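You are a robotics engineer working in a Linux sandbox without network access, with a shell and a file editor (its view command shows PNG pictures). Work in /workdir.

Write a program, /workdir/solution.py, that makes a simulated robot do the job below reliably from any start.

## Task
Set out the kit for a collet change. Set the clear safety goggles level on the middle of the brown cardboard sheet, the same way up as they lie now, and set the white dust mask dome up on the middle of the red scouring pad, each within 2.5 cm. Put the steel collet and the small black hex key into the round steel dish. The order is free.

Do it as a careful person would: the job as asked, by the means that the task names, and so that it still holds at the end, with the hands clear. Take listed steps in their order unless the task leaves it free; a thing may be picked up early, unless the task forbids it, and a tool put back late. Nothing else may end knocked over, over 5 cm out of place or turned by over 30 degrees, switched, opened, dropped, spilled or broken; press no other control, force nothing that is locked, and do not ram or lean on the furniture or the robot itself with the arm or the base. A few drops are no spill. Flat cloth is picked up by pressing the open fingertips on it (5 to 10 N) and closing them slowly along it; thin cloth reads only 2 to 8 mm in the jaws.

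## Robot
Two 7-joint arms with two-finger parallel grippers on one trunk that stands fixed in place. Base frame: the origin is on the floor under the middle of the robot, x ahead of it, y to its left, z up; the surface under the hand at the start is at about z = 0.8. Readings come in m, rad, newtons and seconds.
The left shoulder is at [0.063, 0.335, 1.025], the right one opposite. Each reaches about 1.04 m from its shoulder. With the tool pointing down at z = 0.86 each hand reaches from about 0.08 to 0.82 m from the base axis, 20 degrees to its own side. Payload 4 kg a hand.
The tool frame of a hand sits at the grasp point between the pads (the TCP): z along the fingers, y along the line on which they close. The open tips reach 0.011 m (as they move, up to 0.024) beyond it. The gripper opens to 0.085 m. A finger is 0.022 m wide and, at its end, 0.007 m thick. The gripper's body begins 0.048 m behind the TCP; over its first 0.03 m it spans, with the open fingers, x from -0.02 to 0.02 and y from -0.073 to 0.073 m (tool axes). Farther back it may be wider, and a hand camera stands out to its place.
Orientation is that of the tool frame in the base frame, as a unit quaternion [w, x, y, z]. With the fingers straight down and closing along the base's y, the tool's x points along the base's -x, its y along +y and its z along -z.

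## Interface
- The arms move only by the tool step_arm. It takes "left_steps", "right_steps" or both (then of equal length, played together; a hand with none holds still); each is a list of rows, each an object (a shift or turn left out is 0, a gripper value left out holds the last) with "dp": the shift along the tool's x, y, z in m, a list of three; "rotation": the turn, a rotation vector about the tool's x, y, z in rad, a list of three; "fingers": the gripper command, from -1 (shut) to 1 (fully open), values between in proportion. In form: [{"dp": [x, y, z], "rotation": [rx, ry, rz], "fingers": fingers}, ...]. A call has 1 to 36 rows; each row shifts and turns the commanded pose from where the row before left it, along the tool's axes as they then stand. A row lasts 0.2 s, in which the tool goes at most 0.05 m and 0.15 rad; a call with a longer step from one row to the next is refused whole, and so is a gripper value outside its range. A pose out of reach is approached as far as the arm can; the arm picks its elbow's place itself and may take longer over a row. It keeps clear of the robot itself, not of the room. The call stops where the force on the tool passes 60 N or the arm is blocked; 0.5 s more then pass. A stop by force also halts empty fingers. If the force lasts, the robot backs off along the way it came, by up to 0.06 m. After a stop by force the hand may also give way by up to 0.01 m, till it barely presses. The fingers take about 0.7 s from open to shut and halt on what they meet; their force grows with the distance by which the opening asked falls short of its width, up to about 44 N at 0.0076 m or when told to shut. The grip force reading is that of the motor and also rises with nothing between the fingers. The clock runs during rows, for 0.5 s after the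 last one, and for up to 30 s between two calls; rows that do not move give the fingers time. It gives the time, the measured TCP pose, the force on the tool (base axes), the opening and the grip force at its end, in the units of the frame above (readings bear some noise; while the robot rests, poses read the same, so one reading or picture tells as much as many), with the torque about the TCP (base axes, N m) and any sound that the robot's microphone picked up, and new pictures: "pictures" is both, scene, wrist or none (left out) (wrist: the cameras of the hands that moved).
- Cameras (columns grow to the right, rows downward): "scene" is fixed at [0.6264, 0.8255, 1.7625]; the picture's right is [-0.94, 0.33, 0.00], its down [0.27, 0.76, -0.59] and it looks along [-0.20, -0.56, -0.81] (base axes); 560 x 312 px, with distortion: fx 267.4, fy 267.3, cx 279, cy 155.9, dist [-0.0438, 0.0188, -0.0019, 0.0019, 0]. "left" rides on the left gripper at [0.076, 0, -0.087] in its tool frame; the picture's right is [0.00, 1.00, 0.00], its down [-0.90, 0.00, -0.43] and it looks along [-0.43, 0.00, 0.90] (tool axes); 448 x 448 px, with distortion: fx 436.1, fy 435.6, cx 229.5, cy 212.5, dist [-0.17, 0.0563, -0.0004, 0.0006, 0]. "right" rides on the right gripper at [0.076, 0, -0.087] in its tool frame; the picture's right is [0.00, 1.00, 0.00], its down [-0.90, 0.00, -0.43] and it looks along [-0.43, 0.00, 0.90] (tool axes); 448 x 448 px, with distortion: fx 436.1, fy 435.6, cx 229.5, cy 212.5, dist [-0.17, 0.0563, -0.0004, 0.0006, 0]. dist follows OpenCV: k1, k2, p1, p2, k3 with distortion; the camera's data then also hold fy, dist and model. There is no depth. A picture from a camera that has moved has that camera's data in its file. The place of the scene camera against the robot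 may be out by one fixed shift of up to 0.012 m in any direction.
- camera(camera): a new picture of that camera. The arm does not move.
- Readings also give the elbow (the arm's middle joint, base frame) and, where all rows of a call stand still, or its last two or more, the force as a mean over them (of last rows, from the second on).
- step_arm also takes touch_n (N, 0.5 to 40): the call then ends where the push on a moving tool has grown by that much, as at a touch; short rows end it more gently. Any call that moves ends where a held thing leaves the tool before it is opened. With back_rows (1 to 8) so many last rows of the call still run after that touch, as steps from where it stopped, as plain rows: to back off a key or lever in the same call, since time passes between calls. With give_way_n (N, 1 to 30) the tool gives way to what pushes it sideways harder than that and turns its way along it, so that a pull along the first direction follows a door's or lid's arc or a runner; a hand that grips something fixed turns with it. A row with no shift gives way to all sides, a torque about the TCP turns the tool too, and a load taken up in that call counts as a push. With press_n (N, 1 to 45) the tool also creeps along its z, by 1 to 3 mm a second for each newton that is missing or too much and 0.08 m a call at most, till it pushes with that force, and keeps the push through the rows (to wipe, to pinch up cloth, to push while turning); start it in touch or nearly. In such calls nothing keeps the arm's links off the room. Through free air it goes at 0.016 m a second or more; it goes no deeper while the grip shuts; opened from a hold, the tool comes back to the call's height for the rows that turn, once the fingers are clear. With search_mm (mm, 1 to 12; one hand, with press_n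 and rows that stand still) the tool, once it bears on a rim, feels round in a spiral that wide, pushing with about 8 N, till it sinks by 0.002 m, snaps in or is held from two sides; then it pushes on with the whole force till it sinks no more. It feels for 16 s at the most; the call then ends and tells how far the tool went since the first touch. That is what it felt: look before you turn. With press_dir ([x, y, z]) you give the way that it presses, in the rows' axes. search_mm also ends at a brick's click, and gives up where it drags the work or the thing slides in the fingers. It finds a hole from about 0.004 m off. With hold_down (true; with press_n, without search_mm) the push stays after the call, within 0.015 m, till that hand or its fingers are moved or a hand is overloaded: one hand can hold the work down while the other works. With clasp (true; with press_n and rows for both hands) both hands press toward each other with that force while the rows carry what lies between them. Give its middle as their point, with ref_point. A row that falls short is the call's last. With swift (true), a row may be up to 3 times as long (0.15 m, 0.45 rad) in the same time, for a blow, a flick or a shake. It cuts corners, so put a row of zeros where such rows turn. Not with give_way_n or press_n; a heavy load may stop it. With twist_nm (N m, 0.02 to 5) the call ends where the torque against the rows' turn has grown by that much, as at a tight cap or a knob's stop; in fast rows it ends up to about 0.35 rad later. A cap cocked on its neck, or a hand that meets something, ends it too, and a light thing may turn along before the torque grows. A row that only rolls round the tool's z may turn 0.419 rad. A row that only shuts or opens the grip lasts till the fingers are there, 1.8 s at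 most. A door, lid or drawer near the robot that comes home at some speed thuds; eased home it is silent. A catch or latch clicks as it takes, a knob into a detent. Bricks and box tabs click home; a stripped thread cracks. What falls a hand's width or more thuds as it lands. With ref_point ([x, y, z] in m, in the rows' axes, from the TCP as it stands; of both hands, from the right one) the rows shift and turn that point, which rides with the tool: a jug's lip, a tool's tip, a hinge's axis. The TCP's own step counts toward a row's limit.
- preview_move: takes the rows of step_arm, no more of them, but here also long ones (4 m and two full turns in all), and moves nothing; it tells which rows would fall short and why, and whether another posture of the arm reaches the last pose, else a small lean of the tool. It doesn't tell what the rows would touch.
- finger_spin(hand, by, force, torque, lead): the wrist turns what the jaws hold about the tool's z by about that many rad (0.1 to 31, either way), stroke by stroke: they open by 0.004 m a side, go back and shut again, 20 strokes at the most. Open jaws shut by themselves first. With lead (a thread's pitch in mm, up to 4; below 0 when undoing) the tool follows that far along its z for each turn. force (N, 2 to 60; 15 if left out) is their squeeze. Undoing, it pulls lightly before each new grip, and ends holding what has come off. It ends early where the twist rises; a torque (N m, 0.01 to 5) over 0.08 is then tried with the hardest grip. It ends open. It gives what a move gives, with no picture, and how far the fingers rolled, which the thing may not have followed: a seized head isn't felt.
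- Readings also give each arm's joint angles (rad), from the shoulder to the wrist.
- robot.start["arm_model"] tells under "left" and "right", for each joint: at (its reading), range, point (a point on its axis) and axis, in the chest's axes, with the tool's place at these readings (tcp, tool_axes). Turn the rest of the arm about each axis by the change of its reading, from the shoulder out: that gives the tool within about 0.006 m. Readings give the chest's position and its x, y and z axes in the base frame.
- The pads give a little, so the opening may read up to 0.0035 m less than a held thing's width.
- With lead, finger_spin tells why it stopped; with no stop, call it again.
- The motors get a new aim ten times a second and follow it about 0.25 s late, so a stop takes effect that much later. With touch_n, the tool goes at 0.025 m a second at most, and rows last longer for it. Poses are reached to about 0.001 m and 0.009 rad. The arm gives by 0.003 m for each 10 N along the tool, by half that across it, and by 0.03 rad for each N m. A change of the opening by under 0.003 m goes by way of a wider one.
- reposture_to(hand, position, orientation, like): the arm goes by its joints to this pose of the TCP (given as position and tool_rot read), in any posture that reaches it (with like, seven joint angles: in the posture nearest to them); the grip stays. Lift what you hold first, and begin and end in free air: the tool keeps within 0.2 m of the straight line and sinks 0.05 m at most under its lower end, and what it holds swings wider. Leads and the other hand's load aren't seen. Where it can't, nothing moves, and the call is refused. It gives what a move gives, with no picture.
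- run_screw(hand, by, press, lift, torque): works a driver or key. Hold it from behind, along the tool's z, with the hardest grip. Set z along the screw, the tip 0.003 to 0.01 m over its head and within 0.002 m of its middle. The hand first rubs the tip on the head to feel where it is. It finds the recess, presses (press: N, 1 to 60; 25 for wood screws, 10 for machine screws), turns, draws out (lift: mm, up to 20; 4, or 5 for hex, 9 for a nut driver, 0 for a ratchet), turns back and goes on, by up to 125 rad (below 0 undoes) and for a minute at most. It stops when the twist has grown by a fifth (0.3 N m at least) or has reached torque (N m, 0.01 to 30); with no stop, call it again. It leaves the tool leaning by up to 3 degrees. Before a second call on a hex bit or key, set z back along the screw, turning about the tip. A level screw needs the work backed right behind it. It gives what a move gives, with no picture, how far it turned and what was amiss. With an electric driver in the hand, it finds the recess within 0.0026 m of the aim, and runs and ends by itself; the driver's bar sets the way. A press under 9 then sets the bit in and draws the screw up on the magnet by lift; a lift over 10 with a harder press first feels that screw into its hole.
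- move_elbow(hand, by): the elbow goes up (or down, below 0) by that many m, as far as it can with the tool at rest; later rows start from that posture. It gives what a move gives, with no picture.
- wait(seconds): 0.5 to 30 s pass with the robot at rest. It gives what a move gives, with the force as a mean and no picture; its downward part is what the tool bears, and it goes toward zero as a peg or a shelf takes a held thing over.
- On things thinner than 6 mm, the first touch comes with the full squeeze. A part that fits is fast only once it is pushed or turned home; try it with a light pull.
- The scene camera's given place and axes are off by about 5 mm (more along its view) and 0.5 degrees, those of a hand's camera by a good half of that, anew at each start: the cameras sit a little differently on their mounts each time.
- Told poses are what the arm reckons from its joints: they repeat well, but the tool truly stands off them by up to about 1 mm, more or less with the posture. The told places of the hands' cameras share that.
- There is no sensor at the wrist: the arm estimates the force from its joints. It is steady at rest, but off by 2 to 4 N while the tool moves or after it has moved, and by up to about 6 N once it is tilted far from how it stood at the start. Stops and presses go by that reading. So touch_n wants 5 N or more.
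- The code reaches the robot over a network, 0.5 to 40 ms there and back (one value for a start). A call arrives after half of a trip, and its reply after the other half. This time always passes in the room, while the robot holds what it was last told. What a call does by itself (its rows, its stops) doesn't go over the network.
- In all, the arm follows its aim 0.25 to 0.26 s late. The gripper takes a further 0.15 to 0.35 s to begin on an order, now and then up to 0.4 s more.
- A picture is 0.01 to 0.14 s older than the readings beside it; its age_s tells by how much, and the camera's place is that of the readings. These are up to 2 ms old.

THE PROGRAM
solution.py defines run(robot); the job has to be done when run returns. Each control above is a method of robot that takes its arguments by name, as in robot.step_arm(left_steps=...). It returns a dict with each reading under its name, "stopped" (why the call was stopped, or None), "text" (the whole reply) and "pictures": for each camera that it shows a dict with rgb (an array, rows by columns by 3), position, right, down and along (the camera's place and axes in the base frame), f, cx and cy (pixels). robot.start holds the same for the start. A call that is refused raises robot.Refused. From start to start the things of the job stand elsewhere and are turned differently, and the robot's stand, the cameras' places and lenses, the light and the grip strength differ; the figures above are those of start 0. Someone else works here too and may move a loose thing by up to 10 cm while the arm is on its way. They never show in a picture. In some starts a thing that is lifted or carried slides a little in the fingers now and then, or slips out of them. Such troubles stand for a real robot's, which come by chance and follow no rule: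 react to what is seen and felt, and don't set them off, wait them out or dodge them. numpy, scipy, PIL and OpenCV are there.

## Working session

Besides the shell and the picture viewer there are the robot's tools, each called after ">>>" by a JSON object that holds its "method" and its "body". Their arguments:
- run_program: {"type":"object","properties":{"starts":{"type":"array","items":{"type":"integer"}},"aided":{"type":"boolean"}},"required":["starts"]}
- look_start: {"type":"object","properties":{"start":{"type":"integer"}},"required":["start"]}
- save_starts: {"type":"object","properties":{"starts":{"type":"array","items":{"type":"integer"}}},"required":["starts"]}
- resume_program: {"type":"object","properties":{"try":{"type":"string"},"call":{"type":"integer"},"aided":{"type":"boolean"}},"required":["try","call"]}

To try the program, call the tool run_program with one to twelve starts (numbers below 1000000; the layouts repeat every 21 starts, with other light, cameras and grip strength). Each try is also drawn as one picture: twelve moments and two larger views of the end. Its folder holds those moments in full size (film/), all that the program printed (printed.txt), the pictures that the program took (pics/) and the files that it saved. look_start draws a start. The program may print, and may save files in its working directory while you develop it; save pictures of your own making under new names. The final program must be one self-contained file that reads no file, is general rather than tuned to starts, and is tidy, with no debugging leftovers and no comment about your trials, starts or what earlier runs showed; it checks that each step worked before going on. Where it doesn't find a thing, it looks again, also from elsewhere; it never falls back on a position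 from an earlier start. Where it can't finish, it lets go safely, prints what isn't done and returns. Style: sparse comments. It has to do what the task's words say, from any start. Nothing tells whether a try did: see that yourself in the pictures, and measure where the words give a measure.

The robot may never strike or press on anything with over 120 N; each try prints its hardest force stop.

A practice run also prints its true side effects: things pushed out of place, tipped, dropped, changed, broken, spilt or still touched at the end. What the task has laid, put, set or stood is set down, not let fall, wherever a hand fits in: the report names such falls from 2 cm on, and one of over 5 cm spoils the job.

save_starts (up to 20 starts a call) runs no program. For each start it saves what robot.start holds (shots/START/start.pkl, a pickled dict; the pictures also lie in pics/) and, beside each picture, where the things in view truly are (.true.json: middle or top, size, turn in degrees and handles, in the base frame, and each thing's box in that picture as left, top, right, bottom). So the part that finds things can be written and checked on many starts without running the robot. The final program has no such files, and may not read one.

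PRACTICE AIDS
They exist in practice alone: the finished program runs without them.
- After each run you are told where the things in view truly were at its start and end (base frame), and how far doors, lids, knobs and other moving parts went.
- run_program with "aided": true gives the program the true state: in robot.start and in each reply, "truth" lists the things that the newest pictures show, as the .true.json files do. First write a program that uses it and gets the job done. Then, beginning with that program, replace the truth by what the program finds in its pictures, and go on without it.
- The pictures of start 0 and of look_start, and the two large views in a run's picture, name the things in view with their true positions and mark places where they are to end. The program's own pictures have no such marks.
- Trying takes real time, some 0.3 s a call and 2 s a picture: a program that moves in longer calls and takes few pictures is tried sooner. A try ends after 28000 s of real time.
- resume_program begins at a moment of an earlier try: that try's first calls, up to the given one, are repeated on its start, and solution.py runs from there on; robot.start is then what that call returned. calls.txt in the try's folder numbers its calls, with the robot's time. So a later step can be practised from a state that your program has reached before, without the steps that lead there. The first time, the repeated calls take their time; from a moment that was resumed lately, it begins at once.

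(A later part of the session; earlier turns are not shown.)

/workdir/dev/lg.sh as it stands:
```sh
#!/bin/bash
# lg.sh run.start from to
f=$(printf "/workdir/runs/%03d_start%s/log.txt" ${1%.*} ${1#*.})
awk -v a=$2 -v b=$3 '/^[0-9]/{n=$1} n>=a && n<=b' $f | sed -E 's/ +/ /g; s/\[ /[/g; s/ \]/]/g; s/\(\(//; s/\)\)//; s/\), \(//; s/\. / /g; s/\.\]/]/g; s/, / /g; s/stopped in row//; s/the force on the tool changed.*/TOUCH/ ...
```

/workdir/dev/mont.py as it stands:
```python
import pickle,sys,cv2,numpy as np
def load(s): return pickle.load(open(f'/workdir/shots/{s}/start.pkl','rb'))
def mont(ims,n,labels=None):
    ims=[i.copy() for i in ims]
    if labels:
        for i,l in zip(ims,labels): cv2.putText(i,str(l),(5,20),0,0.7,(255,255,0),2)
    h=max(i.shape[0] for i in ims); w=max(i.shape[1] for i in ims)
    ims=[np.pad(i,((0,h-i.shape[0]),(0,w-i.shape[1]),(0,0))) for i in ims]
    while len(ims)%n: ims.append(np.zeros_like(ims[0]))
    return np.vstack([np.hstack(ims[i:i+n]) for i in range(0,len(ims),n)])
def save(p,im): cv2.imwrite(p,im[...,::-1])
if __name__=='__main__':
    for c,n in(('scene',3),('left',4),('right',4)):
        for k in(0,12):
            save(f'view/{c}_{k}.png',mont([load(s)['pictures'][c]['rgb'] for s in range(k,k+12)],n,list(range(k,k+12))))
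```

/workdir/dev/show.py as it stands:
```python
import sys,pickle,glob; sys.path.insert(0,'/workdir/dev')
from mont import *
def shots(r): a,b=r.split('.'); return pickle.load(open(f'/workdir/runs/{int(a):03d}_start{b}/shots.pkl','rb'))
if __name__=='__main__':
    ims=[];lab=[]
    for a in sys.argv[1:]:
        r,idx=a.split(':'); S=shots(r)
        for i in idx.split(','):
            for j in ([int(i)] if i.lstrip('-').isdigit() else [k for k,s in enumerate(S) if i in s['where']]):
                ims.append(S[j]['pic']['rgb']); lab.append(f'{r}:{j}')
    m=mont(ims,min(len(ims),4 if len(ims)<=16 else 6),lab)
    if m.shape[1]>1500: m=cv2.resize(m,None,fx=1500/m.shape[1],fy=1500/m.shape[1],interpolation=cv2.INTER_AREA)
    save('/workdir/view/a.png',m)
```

>>> {"method": "run_program", "body": {"starts": [9,12,13], "aided": true}}

```text
start 9: the program ran to its end; ended at 165 s after 118 calls; force stops 0; side effects: none; picture: runs/010_start9/film.png
truly, at the start (base frame, m): safety goggles middle [0.6, 0.114, 0.838], turned -5.0 degrees; cardboard sheet middle [0.54, 0.399, 0.802], turned -90.0 degrees; dust mask middle [0.618, -0.264, 0.832], turned 71.0 degrees; scouring pad middle [0.464, -0.081, 0.804], turned 123.0 degrees; steel collet middle [0.636, -0.094, 0.821], turned -74.0 degrees; weighing dish middle [0.613, -0.479, 0.82], turned -163.0 degrees; four millimetre hex key middle [0.458, -0.281, 0.802], turned 22.0 degrees; green start button middle [0.686, -0.335, 0.85], slid to -0.0 (shut 0.0, open 0.004); nail brush middle [0.495, -0.521, 0.817], turned -90.0 degrees; black stop button middle [0.686, -0.385, 0.85], slid to -0.0 (shut 0.0, open 0.004)
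truly, at the end (base frame, m): safety goggles middle [0.6, 0.114, 0.838], turned -5.0 degrees; cardboard sheet middle [0.54, 0.399, 0.802], turned -90.0 degrees; dust mask middle [0.618, -0.246, 0.832], turned 73.0 degrees; scouring pad middle [0.464, -0.081, 0.804], turned 123.0 degrees; steel collet middle [0.536, -0.365, 0.815], turned -91.0 degrees; weighing dish middle [0.613, -0.479, 0.82], turned -163.0 degrees; four millimetre hex key middle [0.458, -0.281, 0.802], turned 22.0 degrees; green start button middle [0.686, -0.335, 0.85], slid to -0.0 (shut 0.0, open 0.004); black stop button middle [0.686, -0.385, 0.85], slid to -0.0 (shut 0.0, open 0.004); blue count clear button middle [0.686, -0.435, 0.85], slid to -0.0 (shut 0.0, open 0.004); console emergency stop middle [0.669, -0.55, 0.935], slid to 0.0 (shut 0.0, open 0.008); cell light switch middle [0.681, -0.506, 0.852], turned to 90.0 degrees (shut 0.0, open 90.0); nail brush middle [0.495, -0.521, 0.817], turned -90.0 degrees; main switch middle [0.681, -0.581, 0.852], turned to 90.0 degrees (shut 0.0, open 90.0)
truly, parts that move: green start button slides from 0 (shut) to 4 (open) mm: -0 at the start, -0 to -0 on the way, -0 at the end; black stop button slides from 0 (shut) to 4 (open) mm: -0 at the start, -0 to -0 on the way, -0 at the end; console emergency stop slides from 0 (shut) to 8 (open) mm: 0 at the start, 0 to 0 on the way, 0 at the end; blue count clear button slides from 0 (shut) to 4 (open) mm: -0 at the start, -0 to -0 on the way, -0 at the end; cell light switch turns from 0 (shut) to 90 (open) degrees: 90 at the start, 90 to 90 on the way, 90 at the end; main switch turns from 0 (shut) to 90 (open) degrees: 90 at the start, 90 to 90 on the way, 90 at the end
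left [-1.073, 0.386, -1.571, 1.433, 0.389, 1.7, 2.693] 16.8 None
right [-1.084, 0.386, -1.58, 1.438, 0.387, 1.696, 2.697] 19.1 None
0.04 0.0 0.024 touch 0.8783 0.8797 (0.0325, 18.0) 0.0264 5.2 ([0.617, -0.259, 0.852], 71.0, 3)
0.04 0.002 0.024 touch 0.8768 0.8805 (0.0316, 18.0) 0.026 5.4 ([0.618, -0.254, 0.853], 71.0, 0)
0.05 0.002 0.024 touch 0.876 0.8805 (0.0319, 15.2) 0.026 5.0 ([0.617, -0.259, 0.853], 72.0, 0)
0.05 0.004 0.021 touch 0.8742 0.88 (0.0313, 21.2) 0.0232 6.3 ([0.617, -0.247, 0.851], 72.0, 4)
([0.536, -0.365, 0.815], -91.0, 82)
([0.536, -0.365, 0.815], -91.0, 82)
cpu 18 pics 26

start 12: the program ran to its end; ended at 160 s after 118 calls; force stops 0; side effects: none; picture: runs/010_start12/film.png
truly, at the start (base frame, m): safety goggles middle [0.475, 0.182, 0.837], turned -90.0 degrees; cardboard sheet middle [0.451, 0.43, 0.802], turned -172.0 degrees; dust mask middle [0.43, -0.2, 0.832], turned -165.0 degrees; scouring pad middle [0.465, -0.004, 0.805], turned 56.0 degrees; steel collet middle [0.401, -0.382, 0.821], turned 149.0 degrees; weighing dish middle [0.561, -0.417, 0.82], turned 146.0 degrees; four millimetre hex key middle [0.37, -0.476, 0.802], turned 102.0 degrees; console emergency stop middle [0.619, -0.55, 0.935], slid to 0.0 (shut 0.0, open 0.008); nail brush middle [0.445, -0.468, 0.817], turned -90.0 degrees; eighty-hole perforated plate middle [0.774, 0.056, 0.876], turned -89.0 degrees; blue count clear button middle [0.636, -0.435, 0.85], slid to -0.0 (shut 0.0, open 0.004); black stop button middle [0.636, -0.385, 0.85], slid to -0.0 (shut 0.0, open 0.004); cell light switch middle [0.631, -0.506, 0.852], turned to 90.0 degrees (shut 0.0, open 90.0); green start button middle [0.636, -0.335, 0.85],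 slid to -0.0 (shut 0.0, open 0.004); main switch middle [0.631, -0.581, 0.852], turned to 90.0 degrees (shut 0.0, open 90.0); thin carbide rod middle [0.936, 0.008, 0.907], turned 169.0 degrees
truly, at the end (base frame, m): safety goggles middle [0.475, 0.182, 0.837], turned -90.0 degrees; cardboard sheet middle [0.451, 0.43, 0.802], turned -172.0 degrees; dust mask middle [0.428, -0.196, 0.832], turned -166.0 degrees; scouring pad middle [0.465, -0.004, 0.805], turned 56.0 degrees; steel collet middle [0.475, -0.324, 0.815], turned 98.0 degrees; weighing dish middle [0.561, -0.417, 0.82], turned 146.0 degrees; green start button middle [0.636, -0.335, 0.85], slid to -0.0 (shut 0.0, open 0.004); black stop button middle [0.636, -0.385, 0.85], slid to -0.0 (shut 0.0, open 0.004); blue count clear button middle [0.636, -0.435, 0.85], slid to -0.0 (shut 0.0, open 0.004); nail brush middle [0.445, -0.468, 0.817], turned -90.0 degrees; console emergency stop middle [0.619, -0.55, 0.935], slid to 0.0 (shut 0.0, open 0.008); cell light switch middle [0.631, -0.506, 0.852], turned to 90.0 degrees (shut 0.0, open 90.0); main switch middle [0.631, -0.581, 0.852], turned to 90.0 degrees (shut 0.0, open 90.0)
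truly, parts that move: console emergency stop slides from 0 (shut) to 8 (open) mm: 0 at the start, 0 to 0 on the way, 0 at the end; blue count clear button slides from 0 (shut) to 4 (open) mm: -0 at the start, -0 to -0 on the way, -0 at the end; black stop button slides from 0 (shut) to 4 (open) mm: -0 at the start, -0 to -0 on the way, -0 at the end; cell light switch turns from 0 (shut) to 90 (open) degrees: 90 at the start, 90 to 90 on the way, 90 at the end; green start button slides from 0 (shut) to 4 (open) mm: -0 at the start, -0 to -0 on the way, -0 at the end; main switch turns from 0 (shut) to 90 (open) degrees: 90 at the start, 90 to 90 on the way, 90 at the end; console cupboard door turns from 0 (shut) to 100 (open) degrees: 0 at the start, 0 to 0 on the way, 0 at the end
left [-1.077, 0.384, -1.571, 1.435, 0.386, 1.698, 2.695] 5.9 None
right [-1.073, 0.393, -1.576, 1.431, 0.393, 1.705, 2.69] 22.5 None
0.04 0.0 0.024 touch 0.8778 0.8797 (0.03, 24.7) 0.0256 3.8 ([0.429, -0.2, 0.855], -165.0, 0)
0.04 0.002 0.024 touch 0.8779 0.8807 (0.03, 20.0) 0.026 7.2 ([0.43, -0.202, 0.856], -165.0, 5)
0.05 0.002 0.024 touch 0.8759 0.8799 (0.0256, 5.2) 0.0252 4.7 ([0.429, -0.196, 0.854], -165.0, 0)
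0.05 0.004 0.021 touch 0.8751 0.8803 (0.0267, 18.9) 0.0228 6.5 ([0.428, -0.196, 0.855], -165.0, 0)
([0.475, -0.324, 0.815], 98.0, 82)
([0.475, -0.324, 0.815], 98.0, 82)
cpu 18 pics 26

start 13: the program ran to its end; ended at 54 s after 27 calls; force stops 0; side effects: dust mask was let fall 2 cm into its place; picture: runs/010_start13/film.png
truly, at the start (base frame, m): safety goggles middle [0.428, 0.206, 0.837], turned -96.0 degrees; cardboard sheet middle [0.385, 0.497, 0.802], turned -1.0 degrees; dust mask middle [0.475, -0.182, 0.832], turned 12.0 degrees; scouring pad middle [0.503, -0.009, 0.805], turned -92.0 degrees; steel collet middle [0.498, -0.469, 0.821], turned -163.0 degrees; weighing dish middle [0.504, -0.38, 0.82], turned 177.0 degrees; four millimetre hex key middle [0.335, -0.261, 0.802], turned 158.0 degrees; console emergency stop middle [0.569, -0.45, 0.935], slid to 0.0 (shut 0.0, open 0.008); blue count clear button middle [0.586, -0.335, 0.85], slid to -0.0 (shut 0.0, open 0.004); black stop button middle [0.586, -0.285, 0.85], slid to -0.0 (shut 0.0, open 0.004); cell light switch middle [0.582, -0.406, 0.852], turned to 90.0 degrees (shut 0.0, open 90.0); nail brush middle [0.369, -0.45, 0.817], turned -90.0 degrees; green start button middle [0.586, -0.235, 0.85], slid to -0.0 (shut 0.0, open 0.004); main switch middle [0.581, -0.481, 0.852], turned to 90.0 degrees (shut 0.0, open 90.0); eighty-hole perforated plate middle [0.724, 0.156, 0.876], turned -89.0 degrees; thin carbide rod middle [0.886, 0.073, 0.907], turned -117.0 degrees
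truly, at the end (base frame, m): safety goggles middle [0.428, 0.206, 0.837], turned -96.0 degrees; cardboard sheet middle [0.385, 0.497, 0.802], turned -1.0 degrees; dust mask middle [0.474, -0.178, 0.832], turned 11.0 degrees; scouring pad middle [0.503, -0.009, 0.805], turned -92.0 degrees; weighing dish middle [0.504, -0.38, 0.82], turned 177.0 degrees; four millimetre hex key middle [0.335, -0.261, 0.802], turned 158.0 degrees; black stop button middle [0.586, -0.285, 0.85], slid to -0.0 (shut 0.0, open 0.004); cell light switch middle [0.582, -0.406, 0.852], turned to 90.0 degrees (shut 0.0, open 90.0); console emergency stop middle [0.569, -0.45, 0.935], slid to 0.0 (shut 0.0, open 0.008); nail brush middle [0.369, -0.45, 0.817], turned -90.0 degrees; main switch middle [0.581, -0.481, 0.852], turned to 90.0 degrees (shut 0.0, open 90.0); eighty-hole perforated plate middle [0.724, 0.156, 0.876], turned -89.0 degrees
truly, parts that move: console emergency stop slides from 0 (shut) to 8 (open) mm: 0 at the start, 0 to 0 on the way, 0 at the end; blue count clear button slides from 0 (shut) to 4 (open) mm: -0 at the start, -0 to -0 on the way, -0 at the end; black stop button slides from 0 (shut) to 4 (open) mm: -0 at the start, -0 to -0 on the way, -0 at the end; cell light switch turns from 0 (shut) to 90 (open) degrees: 90 at the start, 90 to 90 on the way, 90 at the end; green start button slides from 0 (shut) to 4 (open) mm: -0 at the start, -0 to -0 on the way, -0 at the end; main switch turns from 0 (shut) to 90 (open) degrees: 90 at the start, 90 to 90 on the way, 90 at the end
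left [-1.073, 0.384, -1.569, 1.431, 0.389, 1.702, 2.695] 5.4 None
right [-1.07, 0.382, -1.564, 1.433, 0.387, 1.702, 2.702] 15.4 None
Traceback (most recent call last):
  File "solution.py", line 956, in run
    _run(p)
    ~~~~^^^
  File "solution.py", line 971, in _run
    h.move(h.pose.moved(0.025*UP),step=0.007); p.wait(seconds=2); h.read(p.last); h.look()
    ~~~~~~^^^^^^^^^^^^^^^^^^^^^^^^^^^^^^^^^^^
  File "solution.py", line 546, in move
    raise Setback(f"the {self.side} hand {stopped}")
<run_path>.Setback: the right hand stopped in row 4 (right hand): the held thing left the tool; the commanded pose is now the measured one

cpu 14 pics 8
```

```bash
cd /workdir/dev; ./lg.sh 10.9 17 75 130 | grep "TRUE\|find_mask\|grip\|wait" | sed 's/q3,7 [-0-9.]* [-0-9.]*//' | head -24; ./lg.sh 10.13 22 28 150;  python3 show.py 10.9:8,10,12,14,18,20,22,24 10.12:8,10,12,14,18,20,22,24
```

```text
 find_mask mask 0.80 [0.62  -0.265 0.8][0. 0. 0] ERR [-1.6 0.3] 
 find_mask mask 0.91 [0.62  -0.264 0.8][0. 0. 0] ERR [-1.1 0.7] 
22 t52 r grip 1 [0.617 -0.2661 0.9699] [-0 0 0] w 0.0397 0.1 F [2.1 -0.6 -2.2]  
26 t58 r grip 1 [0.6212 -0.2654 0.8797] [0 0 0] w 0.0325 18.0 F [-1.3 -0.2 2.1]  
 TRUE dust mask [0.618 -0.263 0.831] -> [0.617 -0.259 0.853] yaw 71.0 tilt 2 [0.819 0.887]
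 TRUE dust mask [0.617 -0.259 0.852] -> [0.619 -0.26 0.83] yaw 71.0 tilt 3 [0.795 0.865]
31 t65 r grip 1 [0.6216 -0.2658 0.8799] [0 0 0] w 0.0505 0.2 F [0.5 1.3 0.0]  
33 t67 r grip 1 [0.6216 -0.2653 0.92] [0 0 -0] w 0.0853 0.0 F [0.6 0.6 -2.4]  
 find_mask mask 0.92 [0.621 -0.262 0.8][0. 0. 0] ERR [-1.4 0.3] 
37 t70 r grip 1 [0.6178 -0.2645 0.9693] [-0 0 -0] w 0.0403 0.0 F [1.5 1.0 -1.5]  
41 t76 r grip 1 [0.6207 -0.263 0.8805] [-0 0 0] w 0.0316 18.0 F [-1.8 -2.0 3.3]  
 TRUE dust mask [0.618 -0.26 0.832] -> [0.618 -0.255 0.854] yaw 71.0 tilt 0 [0.822 0.885]
 TRUE dust mask [0.618 -0.254 0.853] -> [0.618 -0.256 0.832] yaw 71.0 tilt 0 [0.8 0.864]
46 t83 r grip 1 [0.6205 -0.2632 0.8813] [-0 0 0] w 0.0505 0.1 F [-1.6 -0.3 -0.9]  
48 t85 r grip 1 [0.6198 -0.2634 0.9212] [-0 0 0] w 0.0853 0.0 F [0.0 -0.3 -1.6]  
 find_mask mask 0.91 [0.62  -0.257 0.8][0. 0. 0] ERR [-1 0.6] 
52 t88 r grip 1 [0.62 -0.2616 0.9695] [-0 0 0] w 0.0505 0.1 F [-0.3 0.2 -0.9]  
56 t94 r grip 1 [0.6207 -0.255 0.8805] [0 0 -0] w 0.0319 15.2 F [0.8 -0.4 2.1]  
 TRUE dust mask [0.618 -0.256 0.832] -> [0.617 -0.259 0.854] yaw 72.0 tilt 0 [0.822 0.886]
 TRUE dust mask [0.617 -0.259 0.853] -> [0.619 -0.257 0.832] yaw 71.0 tilt 0 [0.8 0.864]
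61 t101 r grip 1 [0.6215 -0.2546 0.881] [0 1 -0] w 0.0505 0.1 F [0.8 -0.9 -0.2]  
63 t103 r grip 1 [0.621 -0.2544 0.9212] [0 1 -0] w 0.0853 0.1 F [1.0 -0.2 -0.7]  
 find_mask mask 0.92 [0.621 -0.257 0.8][0. 0. 0] ERR [-1.1 0.9] 
67 t106 r grip 1 [0.6186 -0.2563 0.9696] [0 0 -0] w 0.0505 0.0 F [0.5 -0.3 -0.3]  
22 t46 r grip 1 [0.4716 -0.1859 0.9695] [-0 -0 -0] w 0.0397 0.1 F [1.1 0.6 0.9] q3,7 -1.101 2.274 
23 t48 r travel 4 [0.4755 -0.1842 0.8997] [-0 0 0] w 0.0397 0.1 F [0.2 1.5 0.9] q3,7 -1.021 2.194 
24 t50 r feel 9 [0.4754 -0.1843 0.8788] [-0 0 -0] w 0.0397 0.1 F [0.6 0.9 1.0] q3,7 -0.988 2.168  7 (right hand): TOUCH
25 t50 r 1 [0.4755 -0.1843 0.8792] [-0 0 -0] w 0.0397 0.5 F [0.4 0.5 2.1] q3,7 -0.988 2.168 
26 t52 r grip 1 [0.4752 -0.184 0.8811] [-0 0 -0] w 0.0264 14.1 F [0.5 0.7 3.3] q3,7 -0.988 2.162 
27 t54 r 4 [0.4748 -0.1837 0.9041] [-0 -0 -0] w 0.024 0.1 F [1.3 0.8 -1.6] q3,7 -1.021 2.203  4 (right hand): the held thing left the tool; the comman
 TRUE dust mask [0.475 -0.181 0.832] -> [0.474 -0.178 0.832] yaw 11.0 tilt 0 [0.8 0.863]
Traceback (most recent call last):
 File "solution.py" line 956 in run
 _run(p)
 ~~~~^^^
 File "solution.py" line 971 in _run
 h.move(h.pose.moved(0.025*UP),step=0.007); p.wait(seconds=2); h.read(p.last); h.look()
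 ~~~~~~^^^^^^^^^^^^^^^^^^^^^^^^^^^^^^^^^^^
 File "solution.py" line 546 in move
 raise Setback(f"the {self.side} hand {stopped}")
<run_path>.Setback: the right hand  4 (right hand): the held thing left the tool; the commanded pose is now the measured one
```

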